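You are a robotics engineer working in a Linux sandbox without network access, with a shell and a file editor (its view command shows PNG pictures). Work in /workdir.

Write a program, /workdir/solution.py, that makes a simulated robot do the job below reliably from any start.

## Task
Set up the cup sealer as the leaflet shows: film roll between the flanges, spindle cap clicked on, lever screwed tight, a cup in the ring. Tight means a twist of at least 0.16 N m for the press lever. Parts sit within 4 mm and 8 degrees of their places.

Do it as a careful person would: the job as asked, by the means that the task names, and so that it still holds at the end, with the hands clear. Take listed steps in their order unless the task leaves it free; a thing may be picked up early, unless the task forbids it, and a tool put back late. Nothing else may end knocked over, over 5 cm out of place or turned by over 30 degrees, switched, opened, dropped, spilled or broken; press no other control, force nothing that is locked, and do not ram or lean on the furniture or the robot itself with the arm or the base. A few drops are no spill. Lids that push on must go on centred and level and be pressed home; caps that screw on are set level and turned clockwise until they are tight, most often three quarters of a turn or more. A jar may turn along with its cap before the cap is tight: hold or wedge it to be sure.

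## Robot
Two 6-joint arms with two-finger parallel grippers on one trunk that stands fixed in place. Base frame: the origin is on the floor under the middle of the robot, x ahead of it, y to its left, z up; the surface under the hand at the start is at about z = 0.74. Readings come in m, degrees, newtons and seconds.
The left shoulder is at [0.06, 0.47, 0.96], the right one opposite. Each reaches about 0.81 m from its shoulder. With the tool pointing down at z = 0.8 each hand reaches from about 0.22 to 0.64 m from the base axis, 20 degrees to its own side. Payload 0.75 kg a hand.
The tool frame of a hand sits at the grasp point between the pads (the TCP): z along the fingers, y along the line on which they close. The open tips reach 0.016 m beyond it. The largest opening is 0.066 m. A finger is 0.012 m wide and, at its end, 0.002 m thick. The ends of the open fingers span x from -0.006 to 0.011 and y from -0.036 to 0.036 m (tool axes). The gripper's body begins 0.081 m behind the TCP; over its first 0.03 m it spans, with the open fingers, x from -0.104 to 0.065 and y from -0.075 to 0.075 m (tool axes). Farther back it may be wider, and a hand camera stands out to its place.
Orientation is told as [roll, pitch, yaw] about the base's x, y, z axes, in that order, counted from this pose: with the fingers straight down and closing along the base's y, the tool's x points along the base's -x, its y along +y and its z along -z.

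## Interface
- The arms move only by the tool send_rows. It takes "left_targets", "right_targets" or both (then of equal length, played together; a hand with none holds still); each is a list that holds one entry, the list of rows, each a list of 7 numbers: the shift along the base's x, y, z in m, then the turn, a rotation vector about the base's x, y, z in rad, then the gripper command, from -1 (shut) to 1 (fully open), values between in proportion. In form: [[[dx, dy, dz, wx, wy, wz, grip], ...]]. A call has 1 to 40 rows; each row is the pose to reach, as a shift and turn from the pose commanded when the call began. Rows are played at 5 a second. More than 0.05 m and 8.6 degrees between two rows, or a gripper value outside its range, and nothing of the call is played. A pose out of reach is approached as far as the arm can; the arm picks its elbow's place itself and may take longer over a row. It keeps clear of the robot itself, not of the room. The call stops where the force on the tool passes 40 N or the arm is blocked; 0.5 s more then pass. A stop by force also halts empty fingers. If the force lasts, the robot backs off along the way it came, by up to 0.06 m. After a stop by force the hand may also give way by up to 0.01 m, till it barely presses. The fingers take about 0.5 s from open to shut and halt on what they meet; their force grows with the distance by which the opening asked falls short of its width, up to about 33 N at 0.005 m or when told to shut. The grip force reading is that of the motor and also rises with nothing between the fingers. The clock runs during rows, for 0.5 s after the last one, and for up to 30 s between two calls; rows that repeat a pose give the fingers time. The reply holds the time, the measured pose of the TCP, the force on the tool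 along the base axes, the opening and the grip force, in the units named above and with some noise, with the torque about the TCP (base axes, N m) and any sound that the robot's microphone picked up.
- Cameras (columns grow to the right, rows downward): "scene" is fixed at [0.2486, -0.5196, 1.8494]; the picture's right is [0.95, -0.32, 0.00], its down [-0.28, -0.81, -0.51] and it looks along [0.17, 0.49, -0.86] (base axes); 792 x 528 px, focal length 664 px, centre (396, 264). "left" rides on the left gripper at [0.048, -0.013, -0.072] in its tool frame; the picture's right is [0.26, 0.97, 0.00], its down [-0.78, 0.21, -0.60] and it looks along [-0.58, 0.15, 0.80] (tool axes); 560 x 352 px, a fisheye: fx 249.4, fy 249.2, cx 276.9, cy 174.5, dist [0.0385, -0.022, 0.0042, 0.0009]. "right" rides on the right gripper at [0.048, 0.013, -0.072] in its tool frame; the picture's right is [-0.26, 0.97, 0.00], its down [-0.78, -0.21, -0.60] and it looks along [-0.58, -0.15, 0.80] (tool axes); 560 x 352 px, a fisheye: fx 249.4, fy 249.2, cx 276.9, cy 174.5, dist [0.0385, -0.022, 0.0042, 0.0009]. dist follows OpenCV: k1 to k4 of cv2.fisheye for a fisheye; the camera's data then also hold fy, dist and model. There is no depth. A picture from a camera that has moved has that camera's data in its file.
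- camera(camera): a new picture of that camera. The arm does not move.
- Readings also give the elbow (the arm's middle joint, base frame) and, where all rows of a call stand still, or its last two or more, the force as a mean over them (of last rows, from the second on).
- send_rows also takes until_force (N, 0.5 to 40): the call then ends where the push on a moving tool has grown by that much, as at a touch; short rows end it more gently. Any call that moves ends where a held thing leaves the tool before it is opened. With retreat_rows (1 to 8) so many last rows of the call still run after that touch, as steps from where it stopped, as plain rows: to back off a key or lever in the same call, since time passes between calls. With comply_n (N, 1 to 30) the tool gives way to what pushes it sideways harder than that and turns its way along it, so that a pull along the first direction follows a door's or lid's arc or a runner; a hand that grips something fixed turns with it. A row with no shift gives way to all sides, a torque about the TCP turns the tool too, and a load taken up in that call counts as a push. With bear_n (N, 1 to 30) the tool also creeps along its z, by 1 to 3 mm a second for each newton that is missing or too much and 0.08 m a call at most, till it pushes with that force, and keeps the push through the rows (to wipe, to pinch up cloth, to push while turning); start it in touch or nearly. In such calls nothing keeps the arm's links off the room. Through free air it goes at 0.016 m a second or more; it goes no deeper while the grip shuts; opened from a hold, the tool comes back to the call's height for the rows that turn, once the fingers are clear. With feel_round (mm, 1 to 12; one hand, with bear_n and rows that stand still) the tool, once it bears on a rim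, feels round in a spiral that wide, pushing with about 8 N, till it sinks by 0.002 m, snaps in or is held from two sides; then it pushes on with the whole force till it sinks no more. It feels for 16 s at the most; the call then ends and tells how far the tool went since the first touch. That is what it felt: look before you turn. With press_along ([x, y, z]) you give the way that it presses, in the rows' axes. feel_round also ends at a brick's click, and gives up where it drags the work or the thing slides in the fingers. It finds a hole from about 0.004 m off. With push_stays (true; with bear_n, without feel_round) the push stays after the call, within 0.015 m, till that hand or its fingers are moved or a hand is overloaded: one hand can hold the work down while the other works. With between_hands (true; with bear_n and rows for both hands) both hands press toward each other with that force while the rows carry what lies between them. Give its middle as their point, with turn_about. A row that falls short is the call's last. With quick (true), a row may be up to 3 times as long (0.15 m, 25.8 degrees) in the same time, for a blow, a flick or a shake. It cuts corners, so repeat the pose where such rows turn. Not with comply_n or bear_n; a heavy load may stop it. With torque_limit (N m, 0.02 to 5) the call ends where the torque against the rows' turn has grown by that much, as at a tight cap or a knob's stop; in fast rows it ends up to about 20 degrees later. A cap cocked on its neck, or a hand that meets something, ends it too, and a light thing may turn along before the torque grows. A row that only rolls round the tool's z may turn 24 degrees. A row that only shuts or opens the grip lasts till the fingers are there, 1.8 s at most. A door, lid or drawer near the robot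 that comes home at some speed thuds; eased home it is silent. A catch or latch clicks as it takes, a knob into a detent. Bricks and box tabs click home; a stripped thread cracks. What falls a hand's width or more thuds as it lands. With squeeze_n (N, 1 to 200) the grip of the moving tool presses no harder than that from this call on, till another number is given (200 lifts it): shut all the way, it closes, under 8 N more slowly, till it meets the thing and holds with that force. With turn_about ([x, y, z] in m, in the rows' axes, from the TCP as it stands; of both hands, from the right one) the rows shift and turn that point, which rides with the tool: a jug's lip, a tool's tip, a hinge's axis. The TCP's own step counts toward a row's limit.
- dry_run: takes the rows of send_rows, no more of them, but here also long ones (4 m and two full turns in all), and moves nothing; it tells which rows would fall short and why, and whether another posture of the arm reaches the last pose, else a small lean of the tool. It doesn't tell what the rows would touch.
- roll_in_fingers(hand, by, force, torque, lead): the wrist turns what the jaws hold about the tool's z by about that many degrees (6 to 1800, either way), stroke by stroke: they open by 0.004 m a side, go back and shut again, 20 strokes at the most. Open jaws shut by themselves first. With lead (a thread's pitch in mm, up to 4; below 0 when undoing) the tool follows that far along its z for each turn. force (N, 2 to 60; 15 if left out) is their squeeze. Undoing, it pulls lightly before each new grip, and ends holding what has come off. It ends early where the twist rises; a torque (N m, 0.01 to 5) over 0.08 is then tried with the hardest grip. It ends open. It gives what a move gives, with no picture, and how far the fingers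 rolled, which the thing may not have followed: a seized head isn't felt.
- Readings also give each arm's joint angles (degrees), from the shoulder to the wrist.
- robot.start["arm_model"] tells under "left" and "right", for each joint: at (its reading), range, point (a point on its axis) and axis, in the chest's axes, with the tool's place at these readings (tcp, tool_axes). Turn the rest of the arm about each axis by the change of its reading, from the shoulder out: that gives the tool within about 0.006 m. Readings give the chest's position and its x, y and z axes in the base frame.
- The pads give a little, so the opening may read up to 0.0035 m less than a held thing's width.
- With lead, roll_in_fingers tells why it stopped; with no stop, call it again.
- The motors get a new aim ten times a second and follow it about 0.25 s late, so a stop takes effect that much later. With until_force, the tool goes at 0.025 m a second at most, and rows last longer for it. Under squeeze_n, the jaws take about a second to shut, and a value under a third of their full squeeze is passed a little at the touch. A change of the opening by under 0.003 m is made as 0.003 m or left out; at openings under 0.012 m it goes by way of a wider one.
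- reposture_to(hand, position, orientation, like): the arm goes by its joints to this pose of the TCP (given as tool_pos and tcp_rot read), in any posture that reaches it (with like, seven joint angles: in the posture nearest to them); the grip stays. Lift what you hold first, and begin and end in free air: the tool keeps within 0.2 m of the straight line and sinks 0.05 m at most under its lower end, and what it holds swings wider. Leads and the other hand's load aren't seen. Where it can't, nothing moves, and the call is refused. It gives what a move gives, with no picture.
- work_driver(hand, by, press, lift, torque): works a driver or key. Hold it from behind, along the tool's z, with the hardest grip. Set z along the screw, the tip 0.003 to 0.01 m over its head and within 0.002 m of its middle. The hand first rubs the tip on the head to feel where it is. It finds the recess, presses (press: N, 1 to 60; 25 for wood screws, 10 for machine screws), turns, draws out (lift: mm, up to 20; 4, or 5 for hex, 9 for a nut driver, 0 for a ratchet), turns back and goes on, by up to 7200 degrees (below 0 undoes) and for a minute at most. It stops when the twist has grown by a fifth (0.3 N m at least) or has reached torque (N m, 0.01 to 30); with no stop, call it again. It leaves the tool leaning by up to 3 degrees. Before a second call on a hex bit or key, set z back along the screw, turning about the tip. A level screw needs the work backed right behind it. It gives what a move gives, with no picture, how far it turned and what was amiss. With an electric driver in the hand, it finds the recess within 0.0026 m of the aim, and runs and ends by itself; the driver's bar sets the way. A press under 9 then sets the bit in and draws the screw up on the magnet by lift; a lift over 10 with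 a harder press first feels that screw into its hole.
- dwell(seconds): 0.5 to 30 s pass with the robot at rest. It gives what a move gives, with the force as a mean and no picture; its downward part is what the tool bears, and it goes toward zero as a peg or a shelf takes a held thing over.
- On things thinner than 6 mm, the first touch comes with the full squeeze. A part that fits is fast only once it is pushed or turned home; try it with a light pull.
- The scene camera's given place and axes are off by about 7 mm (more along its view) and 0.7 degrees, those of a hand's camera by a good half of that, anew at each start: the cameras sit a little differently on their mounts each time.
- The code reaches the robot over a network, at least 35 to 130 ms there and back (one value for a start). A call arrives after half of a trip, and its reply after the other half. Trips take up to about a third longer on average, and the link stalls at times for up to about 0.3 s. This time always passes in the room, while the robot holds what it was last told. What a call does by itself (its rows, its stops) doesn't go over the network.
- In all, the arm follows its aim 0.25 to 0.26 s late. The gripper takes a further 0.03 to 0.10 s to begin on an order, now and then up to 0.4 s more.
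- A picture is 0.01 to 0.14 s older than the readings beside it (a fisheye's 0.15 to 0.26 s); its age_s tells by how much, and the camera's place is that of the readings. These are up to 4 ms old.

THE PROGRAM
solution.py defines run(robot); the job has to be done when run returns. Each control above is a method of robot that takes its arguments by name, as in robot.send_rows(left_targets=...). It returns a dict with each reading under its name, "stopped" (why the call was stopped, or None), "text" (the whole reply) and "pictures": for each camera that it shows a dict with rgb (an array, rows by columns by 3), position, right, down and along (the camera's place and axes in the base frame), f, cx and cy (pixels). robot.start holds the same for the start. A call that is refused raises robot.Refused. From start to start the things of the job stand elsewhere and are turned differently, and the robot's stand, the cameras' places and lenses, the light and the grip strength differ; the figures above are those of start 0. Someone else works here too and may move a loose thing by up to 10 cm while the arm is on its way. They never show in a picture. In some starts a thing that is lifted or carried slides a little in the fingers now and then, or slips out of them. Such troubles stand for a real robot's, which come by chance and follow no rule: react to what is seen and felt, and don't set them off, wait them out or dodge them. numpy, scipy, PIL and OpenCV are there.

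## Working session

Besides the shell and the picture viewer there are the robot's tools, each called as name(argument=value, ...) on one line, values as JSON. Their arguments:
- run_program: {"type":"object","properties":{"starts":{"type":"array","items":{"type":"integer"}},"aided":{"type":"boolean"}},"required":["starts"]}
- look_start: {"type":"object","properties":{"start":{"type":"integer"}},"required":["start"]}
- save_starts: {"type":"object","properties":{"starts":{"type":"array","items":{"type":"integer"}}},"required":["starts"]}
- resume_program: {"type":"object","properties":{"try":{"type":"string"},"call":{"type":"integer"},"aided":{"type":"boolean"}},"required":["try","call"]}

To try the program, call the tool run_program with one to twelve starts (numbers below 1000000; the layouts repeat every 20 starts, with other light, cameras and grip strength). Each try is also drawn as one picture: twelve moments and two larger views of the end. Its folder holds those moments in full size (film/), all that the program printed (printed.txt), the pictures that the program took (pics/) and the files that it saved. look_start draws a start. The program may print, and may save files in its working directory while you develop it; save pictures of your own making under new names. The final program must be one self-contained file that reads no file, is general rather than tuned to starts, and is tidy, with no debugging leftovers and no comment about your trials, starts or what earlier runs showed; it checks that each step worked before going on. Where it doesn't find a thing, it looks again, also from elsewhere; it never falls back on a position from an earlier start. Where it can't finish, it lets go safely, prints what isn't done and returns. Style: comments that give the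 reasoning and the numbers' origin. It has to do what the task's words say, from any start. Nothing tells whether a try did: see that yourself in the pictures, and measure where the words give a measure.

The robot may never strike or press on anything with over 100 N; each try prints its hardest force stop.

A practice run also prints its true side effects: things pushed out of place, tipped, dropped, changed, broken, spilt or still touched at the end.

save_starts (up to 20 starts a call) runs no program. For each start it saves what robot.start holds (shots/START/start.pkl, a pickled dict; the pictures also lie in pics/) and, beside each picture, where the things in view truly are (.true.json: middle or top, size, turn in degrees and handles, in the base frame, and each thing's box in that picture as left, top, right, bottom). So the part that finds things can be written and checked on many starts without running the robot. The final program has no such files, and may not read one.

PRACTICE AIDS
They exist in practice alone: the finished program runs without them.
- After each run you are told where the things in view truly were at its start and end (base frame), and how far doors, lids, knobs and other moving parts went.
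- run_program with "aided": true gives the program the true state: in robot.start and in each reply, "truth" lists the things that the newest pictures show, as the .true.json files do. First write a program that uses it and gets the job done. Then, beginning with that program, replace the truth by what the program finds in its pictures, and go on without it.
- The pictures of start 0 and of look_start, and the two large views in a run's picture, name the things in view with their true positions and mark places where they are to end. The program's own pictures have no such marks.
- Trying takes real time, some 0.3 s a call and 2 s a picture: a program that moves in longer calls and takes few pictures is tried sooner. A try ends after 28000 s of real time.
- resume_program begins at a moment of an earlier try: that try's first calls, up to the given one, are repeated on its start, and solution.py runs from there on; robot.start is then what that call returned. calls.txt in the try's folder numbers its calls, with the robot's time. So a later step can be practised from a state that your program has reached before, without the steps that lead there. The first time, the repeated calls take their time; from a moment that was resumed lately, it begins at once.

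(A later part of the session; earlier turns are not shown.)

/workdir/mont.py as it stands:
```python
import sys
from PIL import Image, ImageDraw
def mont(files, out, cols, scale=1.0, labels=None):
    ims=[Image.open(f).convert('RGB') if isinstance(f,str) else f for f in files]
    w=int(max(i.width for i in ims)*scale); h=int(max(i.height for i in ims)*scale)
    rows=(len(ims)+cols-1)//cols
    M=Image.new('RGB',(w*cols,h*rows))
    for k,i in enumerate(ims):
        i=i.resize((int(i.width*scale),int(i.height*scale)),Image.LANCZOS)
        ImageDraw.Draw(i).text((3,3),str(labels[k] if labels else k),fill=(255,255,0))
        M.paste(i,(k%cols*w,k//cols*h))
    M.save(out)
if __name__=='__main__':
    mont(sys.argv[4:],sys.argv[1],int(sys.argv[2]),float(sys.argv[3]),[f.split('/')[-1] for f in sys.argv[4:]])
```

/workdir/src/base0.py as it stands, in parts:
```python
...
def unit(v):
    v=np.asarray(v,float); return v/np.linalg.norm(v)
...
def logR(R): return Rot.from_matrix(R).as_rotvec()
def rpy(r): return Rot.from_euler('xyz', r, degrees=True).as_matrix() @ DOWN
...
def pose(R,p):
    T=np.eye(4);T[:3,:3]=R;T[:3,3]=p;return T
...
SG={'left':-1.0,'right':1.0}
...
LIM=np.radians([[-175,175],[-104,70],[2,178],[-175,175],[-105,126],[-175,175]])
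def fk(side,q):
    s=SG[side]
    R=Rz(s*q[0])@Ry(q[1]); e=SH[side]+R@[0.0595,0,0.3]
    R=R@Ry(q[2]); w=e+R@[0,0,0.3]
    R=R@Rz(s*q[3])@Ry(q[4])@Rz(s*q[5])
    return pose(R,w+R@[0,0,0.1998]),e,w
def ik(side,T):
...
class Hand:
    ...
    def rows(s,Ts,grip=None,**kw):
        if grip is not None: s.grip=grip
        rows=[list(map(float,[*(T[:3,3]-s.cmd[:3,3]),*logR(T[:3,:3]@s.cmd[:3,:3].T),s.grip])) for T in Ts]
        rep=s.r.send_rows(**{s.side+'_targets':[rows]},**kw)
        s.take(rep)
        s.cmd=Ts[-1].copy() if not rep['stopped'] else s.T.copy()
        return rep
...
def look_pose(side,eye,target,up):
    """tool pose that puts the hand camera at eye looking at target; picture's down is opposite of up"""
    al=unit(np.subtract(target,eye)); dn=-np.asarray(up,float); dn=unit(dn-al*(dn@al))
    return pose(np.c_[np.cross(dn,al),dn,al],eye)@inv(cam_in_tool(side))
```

View /workdir/tmp/a.png

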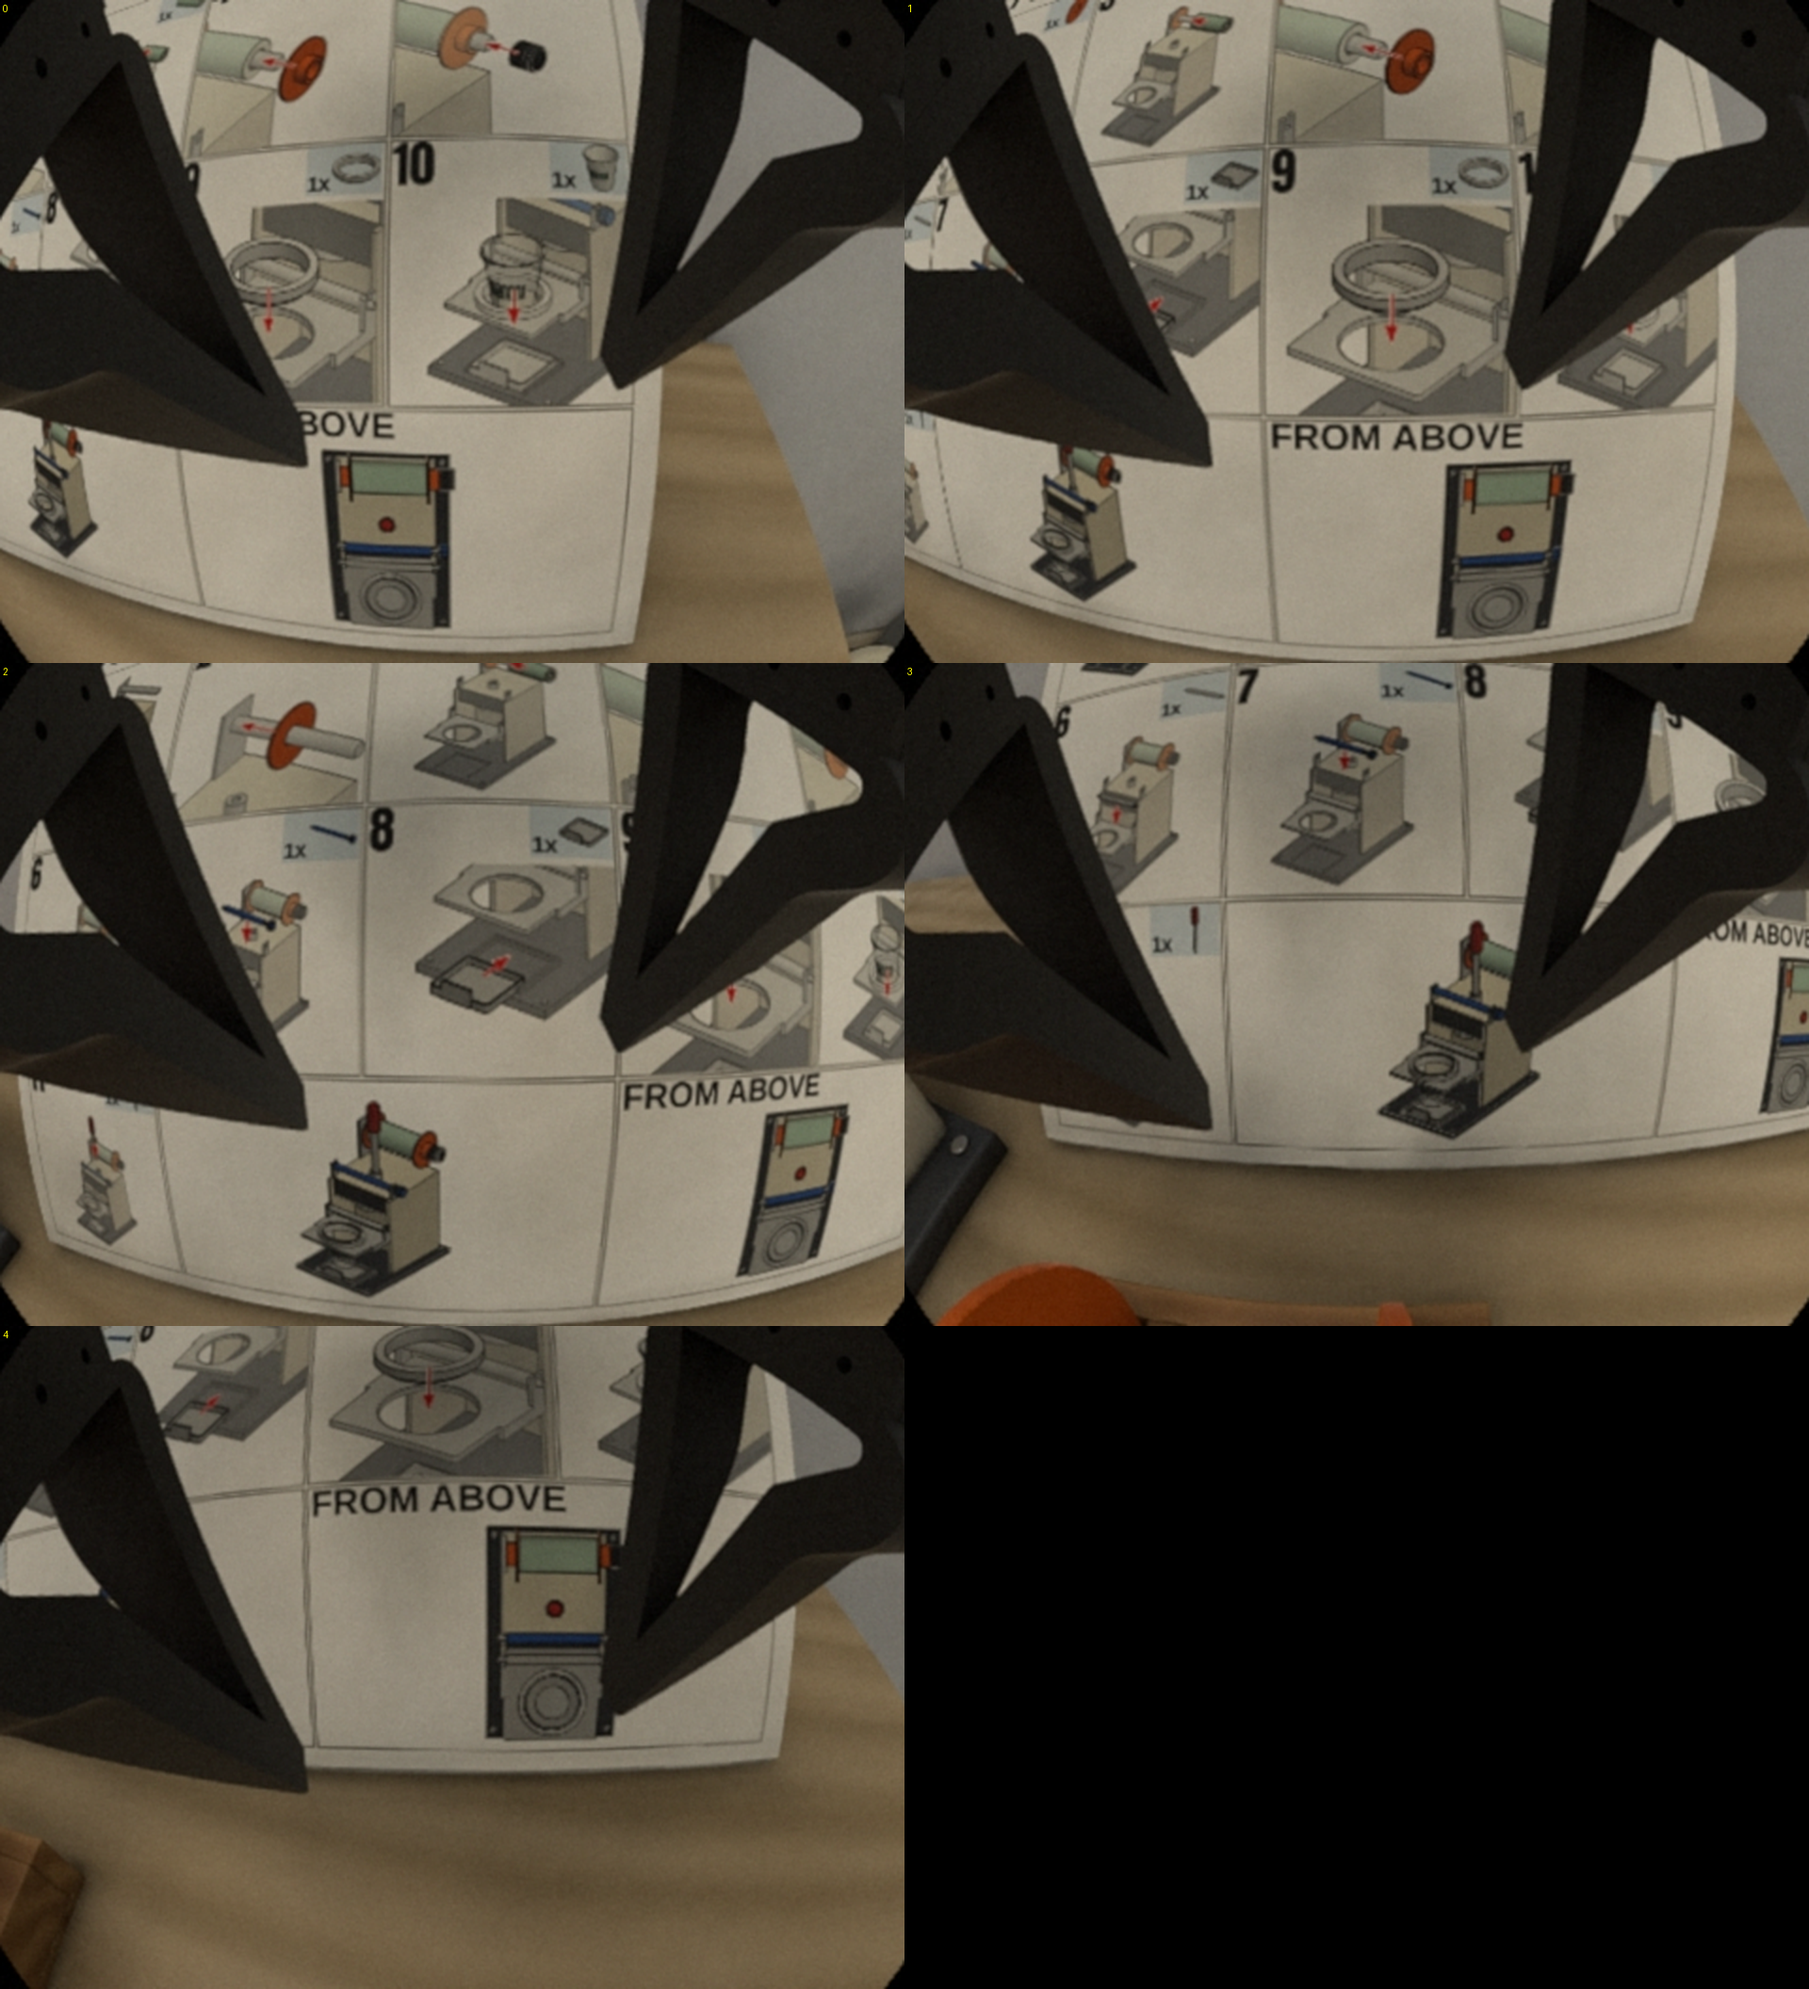

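```bash
cd /workdir
cat > src/exp2.py <<'E'
HP=np.array([[x,y,z] for x,y,z in [(0,.036,.016),(0,-.036,.016),(0,0,.016)]]+[(x,y,z) for x in(-.03,.03) for y in(-.07,0,.07) for z in(-.05,-.08)]+[(x,y,z) for x in (-.105,.065) for y in (-.03,.03) for z in(-.08,-.13)]+[(x,y,z) for x in (-.04,.04) for y in (-.06,.06) for z in(-.1,-.15,-.2)])
BOX=[([.25,0,.7],[.61,.22,.76]),([.25,.02,.7],[.42,.2,.9]),([.37,.02,.7],[.61,.2,1.02]),([.53,-.02,.7],[.61,.2,1.09]),([-1,-1,0],[1,1,.74]),([-1,-1,0],[.22,1,.84]),
 ([.26,-.2,.7],[.37,-.05,.81]),([.47,-.23,.7],[.6,-.09,.835]),([.36,-.31,.7],[.41,-.26,.79]),([.39,.24,.7],[.49,.34,.85]),([.41,.45,.7],[.46,.5,.95]),([.24,.2,.7],[.72,.56,.785]),([.62,-.45,.7],[.9,0,.8]),([.68,-.45,.7],[.9,0,.9]),([.73,-.45,.7],[.9,0,1.02])]
def clear(side,q):
    T,e,w=fk(side,q); P=np.r_[HP@T[:3,:3].T+T[:3,3]]
    A=np.linspace(e,w,7)
    m=9
    for lo,hi in BOX:
        m=min(m,np.linalg.norm(np.maximum(0,np.maximum(lo-P,P-hi)),axis=1).min(),np.linalg.norm(np.maximum(0,np.maximum(lo-A,A-hi)),axis=1).min()-.04)
    return m
def best_view(side,eye,tg):
    best=None; al=unit(np.subtract(tg,eye)); u0=unit(np.cross(al,[0.3,0.2,1])); u1=np.cross(al,u0)
    for a in np.radians(np.arange(0,360,10)):
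        T=look_pose(side,eye,tg,u0*math.cos(a)+u1*math.sin(a))
        for q in ik(side,T):
            if np.any(q<LIM[:,0]+.1) or np.any(q>LIM[:,1]-.1) or q[2]<.45 or q[4]<0.25: continue
            c=clear(side,q)
            if c<.03: continue
            s=abs(q[3])+.4*abs(q[5])-3*min(c,.08)
            if best is None or s<best[0]: best=(s,T,q,c)
    return best
def jpath(side,q0,q1):
    n=int(np.abs(q1-q0).max()/.05)+2
    Q=np.linspace(q0,q1,n)
    return Q if min(clear(side,q) for q in Q)>.025 else None
def jmove(h,q1,home):
    q0=ik(h.side,h.cmd); q0=min(q0,key=lambda q:np.abs(q-h.q).max())
    Q=jpath(h.side,q0,q1)
    if Q is None:
        a,b=jpath(h.side,q0,home),jpath(h.side,home,q1)
        if a is None or b is None: return False
        Q=np.r_[a,b]
    Ts=[fk(h.side,q)[0] for q in Q[1:]]; Ts+=[Ts[-1]]*2
    out=[];last=h.cmd
    for i,T in enumerate(Ts):
        nx=Ts[min(i+1,len(Ts)-1)]
        if i>=len(Ts)-3 or np.linalg.norm(nx[:3,3]-last[:3,3])>.048 or np.linalg.norm(logR(nx[:3,:3]@last[:3,:3].T))>.145: out.append(T);last=T
    for i in range(0,len(out),40):
        rep=h.rows(out[i:i+40])
        if rep['stopped']: print(rep['stopped']); return False
    return True
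VIEWS={'right':[([.3,-.2,1.1],[.45,.1,.92]),([.35,-.15,.95],[.4,.1,.87]),([.27,-.12,.95],[.33,.1,.8]),([.25,-.05,1.0],[.38,.1,.87]),([.25,.02,1.1],[.42,.1,.93]),([.38,-.12,1.08],[.42,.08,.97]),([.45,-.12,1.15],[.56,.06,1.02]),([.5,-.18,1.05],[.57,.03,1.03]),([.42,-.02,1.2],[.54,.08,1.0]),([.42,-.17,.93],[.38,.04,.88]),
   ([.42,-.2,.97],[.53,-.16,.78]),([.44,-.32,.9],[.53,-.18,.78]),([.38,-.14,.95],[.53,-.15,.78]),([.5,-.16,1.0],[.53,-.16,.78]),([.45,-.06,.98],[.53,-.14,.78]),([.3,-.13,.98],[.32,-.12,.78]),([.31,-.33,.9],[.32,-.16,.78]),([.39,-.29,.94],[.39,-.287,.77]),([.42,-.43,.87],[.39,-.287,.77]),([.35,-.2,.94],[.39,-.287,.77]),([.42,-.02,1.15],[.32,-.1,.78])],
 'left':[([.3,.4,1.1],[.45,.1,.92]),([.33,.37,.97],[.4,.1,.87]),([.27,.33,.95],[.33,.1,.8]),([.22,.22,1.0],[.38,.1,.87]),([.2,.12,1.0],[.36,.11,.85]),([.25,.15,1.12],[.42,.1,.93]),([.32,.11,1.08],[.33,.11,.87]),([.38,.12,1.2],[.46,.11,.99]),([.38,.3,1.08],[.42,.14,.97]),([.45,.3,1.18],[.56,.12,1.02]),([.45,.12,1.22],[.56,.08,1.02]),([.5,.4,1.05],[.55,.15,.97]),([.3,.28,.92],[.32,.11,.78]),
   ([.29,.32,.95],[.308,.321,.75]),([.3,.45,.87],[.308,.321,.75]),([.3,.48,.95],[.302,.485,.75]),([.3,.35,.9],[.302,.485,.75]),([.3,.63,.88],[.302,.485,.75]),([.42,.29,1.05],[.44,.29,.8]),([.3,.36,.93],[.44,.29,.8]),([.27,.46,.97],[.436,.479,.86]),([.52,.32,1.02],[.543,.315,.766]),([.6,.3,.98],[.63,.27,.766]),([.56,.44,.95],[.56,.31,.766]),([.36,.6,1.0],[.436,.479,.86])]}
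def run(robot):
    R=Hand(robot,'right');L=Hand(robot,'left')
    log=[]
    def shot(h,tag):
        rep=robot.camera(camera=h.side); log.append((tag,h.side,h.rep,rep))
    park={'left':ik('left',pose(rpy([0,0,0]),[0.3,0.47,1.2]))[0],'right':ik('right',pose(rpy([0,0,0]),[0.3,-0.47,1.2]))[0]}
    jmove(L,park['left'],park['left'])
    for h in (R,L):
        home=ik(h.side,pose(rpy([0,-20,30*SG[h.side]]),[0.33,-0.25*SG[h.side],1.2]))[0]
        for i,(e,t) in enumerate(VIEWS[h.side]):
            b=best_view(h.side,e,t)
            if b is None: print('none',h.side,i); continue
            if jmove(h,b[2],home): shot(h,i)
            else: print('nopath',h.side,i)
        jmove(h,park[h.side],home)
    log.append(('scene','scene',h.rep,robot.camera(camera='scene')))
    pickle.dump(log,open('log.pkl','wb'))
E
cat src/base0.py src/exp2.py > solution.py; python3 -c "
from solution import *
for s in VIEWS:
    for i,(e,t) in enumerate(VIEWS[s]):
        b=best_view(s,e,t); print(s,i,None if b is None else (np.degrees(b[2]).round(),round(b[3],3)))
"
```

```text
right 0 (array([ 51.,  -2.,  97.,  -1.,  59., -34.]), np.float64(0.152))
right 1 (array([ 52.,  13., 111.,   9.,  15., -66.]), np.float64(0.068))
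right 2 (array([ 61.,  17., 102.,   1.,  41., -34.]), np.float64(0.053))
right 3 (array([64., 23., 82., -3., 55.,  5.]), np.float64(0.034))
right 4 (array([65., 36., 41., -0., 87., 37.]), np.float64(0.045))
right 5 (array([ 52.,  16.,  79.,  -2.,  54., -58.]), np.float64(0.054))
right 6 (array([ 46.,  39.,  26.,  -8.,  89., -44.]), np.float64(0.039))
right 7 (array([ 36.,  17.,  89.,  27.,  19., -92.]), np.float64(0.068))
right 8 (array([40., 38., 34., 39., 73., 65.]), np.float64(0.076))
right 9 (array([ 32.,  36.,  78.,  48.,  75., -84.]), np.float64(0.066))
right 10 (array([36., 35., 70., -2., 81., -3.]), np.float64(0.044))
right 11 (array([ 27.,  20., 110.,  -4.,  27., -58.]), np.float64(0.03))
right 12 (array([41., 29., 83., -1., 62., 36.]), np.float64(0.042))
right 13 (array([ 25.,  54.,  37.,  29., 101.,  46.]), np.float64(0.056))
right 14 (array([40., 45., 51.,  7., 81., 75.]), np.float64(0.032))
right 15 (array([48., 37., 73., 13., 98., 10.]), np.float64(0.041))
right 16 (array([ 31.,   4., 133.,  25.,  34., -92.]), np.float64(0.049))
right 17 (array([19., 34., 89., 20., 89., 12.]), np.float64(0.043))
right 18 (array([  2.,  46.,  85.,  30.,  99., -63.]), np.float64(0.041))
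right 19 (array([ 39.,  38.,  79.,  -4., 100.,  30.]), np.float64(0.031))
right 20 (array([ 51.,  29.,  50.,   3.,  84., 167.]), np.float64(0.047))
left 0 (array([ 26., -33., 128.,   0.,  47., -77.]), np.float64(0.131))
left 1 (array([ 11.,  -1., 124.,  43.,  61., -89.]), np.float64(0.067))
left 2 (array([ 43., -14., 143.,  -2.,  23., -64.]), np.float64(0.046))
left 3 (array([ 53.,  -7., 123.,   0.,  43.,   9.]), np.float64(0.033))
left 4 None
left 5 (array([54.,  5., 85., -0., 82., 29.]), np.float64(0.051))
left 6 (array([  69.,   12.,   96.,  -42.,   69., -101.]), np.float64(0.032))
left 7 (array([ 36.,  28.,  41.,  25., 104.,  58.]), np.float64(0.065))
left 8 None
left 9 (array([ 28.,  13.,  62.,   1.,  85., -57.]), np.float64(0.053))
left 10 (array([30., 32., 35., 31., 89., 65.]), np.float64(0.057))
left 11 (array([  2.,  28.,  68.,  42.,  94., -73.]), np.float64(0.104))
left 12 None
left 13 (array([ 19.,  14., 118.,  20.,  74.,  11.]), np.float64(0.033))
left 14 None
left 15 (array([-27.,   4., 135.,  34.,  64.,  23.]), np.float64(0.034))
left 16 (array([ 19.,  -0., 140.,  -8.,  42.,  99.]), np.float64(0.031))
left 17 None
left 18 (array([15., 26., 79., 23., 99., 27.]), np.float64(0.034))
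left 19 None
left 20 (array([  3., -19., 141.,  -6.,  39.,  -2.]), np.float64(0.059))
left 21 (array([ 12.,  54.,  33.,  18., 120.,  16.]), np.float64(0.056))
left 22 (array([ 6., 63., 26., 40., 99., 49.]), np.float64(0.055))
left 23 (array([  6.,  52.,  44.,   6., 104., -68.]), np.float64(0.058))
left 24 (array([-22.,   9., 104.,  14.,  80., -78.]), np.float64(0.048))
```

run_program(starts=[0], aided=true)

```text
start 0: the program ran to its end; ended at 136 s after 72 calls; force stops 0; side effects: none; picture: runs/004_start0/film.png
truly, at the start (base frame, m): orange flange middle [0.523, -0.117, 0.788], turned 100.0 degrees; orange flange middle [0.538, -0.198, 0.788], turned 100.0 degrees; film roll middle [0.317, -0.122, 0.776], turned 180.0 degrees; steel roller middle [0.639, 0.268, 0.766], turned 47.0 degrees; blue winder middle [0.543, 0.315, 0.766], turned 86.0 degrees; drip pan middle [0.302, 0.485, 0.756], turned 94.0 degrees; cup ring middle [0.308, 0.321, 0.75], turned -87.0 degrees; plastic cup middle [0.44, 0.289, 0.792], turned -103.0 degrees; spindle cap middle [0.388, -0.287, 0.768], turned -72.0 degrees; press lever middle [0.436, 0.479, 0.844], turned -91.0 degrees; roll rest middle [0.317, -0.122, 0.746], turned -91.0 degrees
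truly, at the end (base frame, m): orange flange middle [0.523, -0.117, 0.788], turned 100.0 degrees; orange flange middle [0.538, -0.198, 0.788], turned 100.0 degrees; film roll middle [0.317, -0.122, 0.776], turned 180.0 degrees; steel roller middle [0.639, 0.268, 0.766], turned 47.0 degrees; blue winder middle [0.543, 0.315, 0.766], turned 86.0 degrees; drip pan middle [0.302, 0.485, 0.756], turned 94.0 degrees; cup ring middle [0.308, 0.321, 0.75], turned -87.0 degrees; plastic cup middle [0.44, 0.289, 0.792], turned -103.0 degrees; spindle cap middle [0.388, -0.287, 0.768], turned -72.0 degrees; press lever middle [0.436, 0.479, 0.844], turned -91.0 degrees
none left 4
nopath left 6
none left 8
none left 12
none left 14
nopath left 15
nopath left 16
none left 17
none left 19
nopath left 21
nopath left 22
nopath left 23
```

```bash
cd /workdir; python3 -c "
from mont import *
import pickle
log=pickle.load(open('runs/004_start0/log.pkl','rb'))
print(len(log)); print(log[0][3].keys()); print(log[0][3]['text'])
ims=[Image.fromarray(l[3]['pictures'][l[1]]['rgb']).rotate(180) for l in log[:-1]]
mont(ims[:10],'tmp/a.png',3,1.15,list(range(10)))
mont(ims[10:21],'tmp/b.png',3,1.15,list(range(10,21)))
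mont(ims[21:],'tmp/c.png',3,1.15,list(range(21,50)))
"
```

```text
35
dict_keys(['stopped', 'text', 'taken', 'truth', 'pictures'])
taken
```

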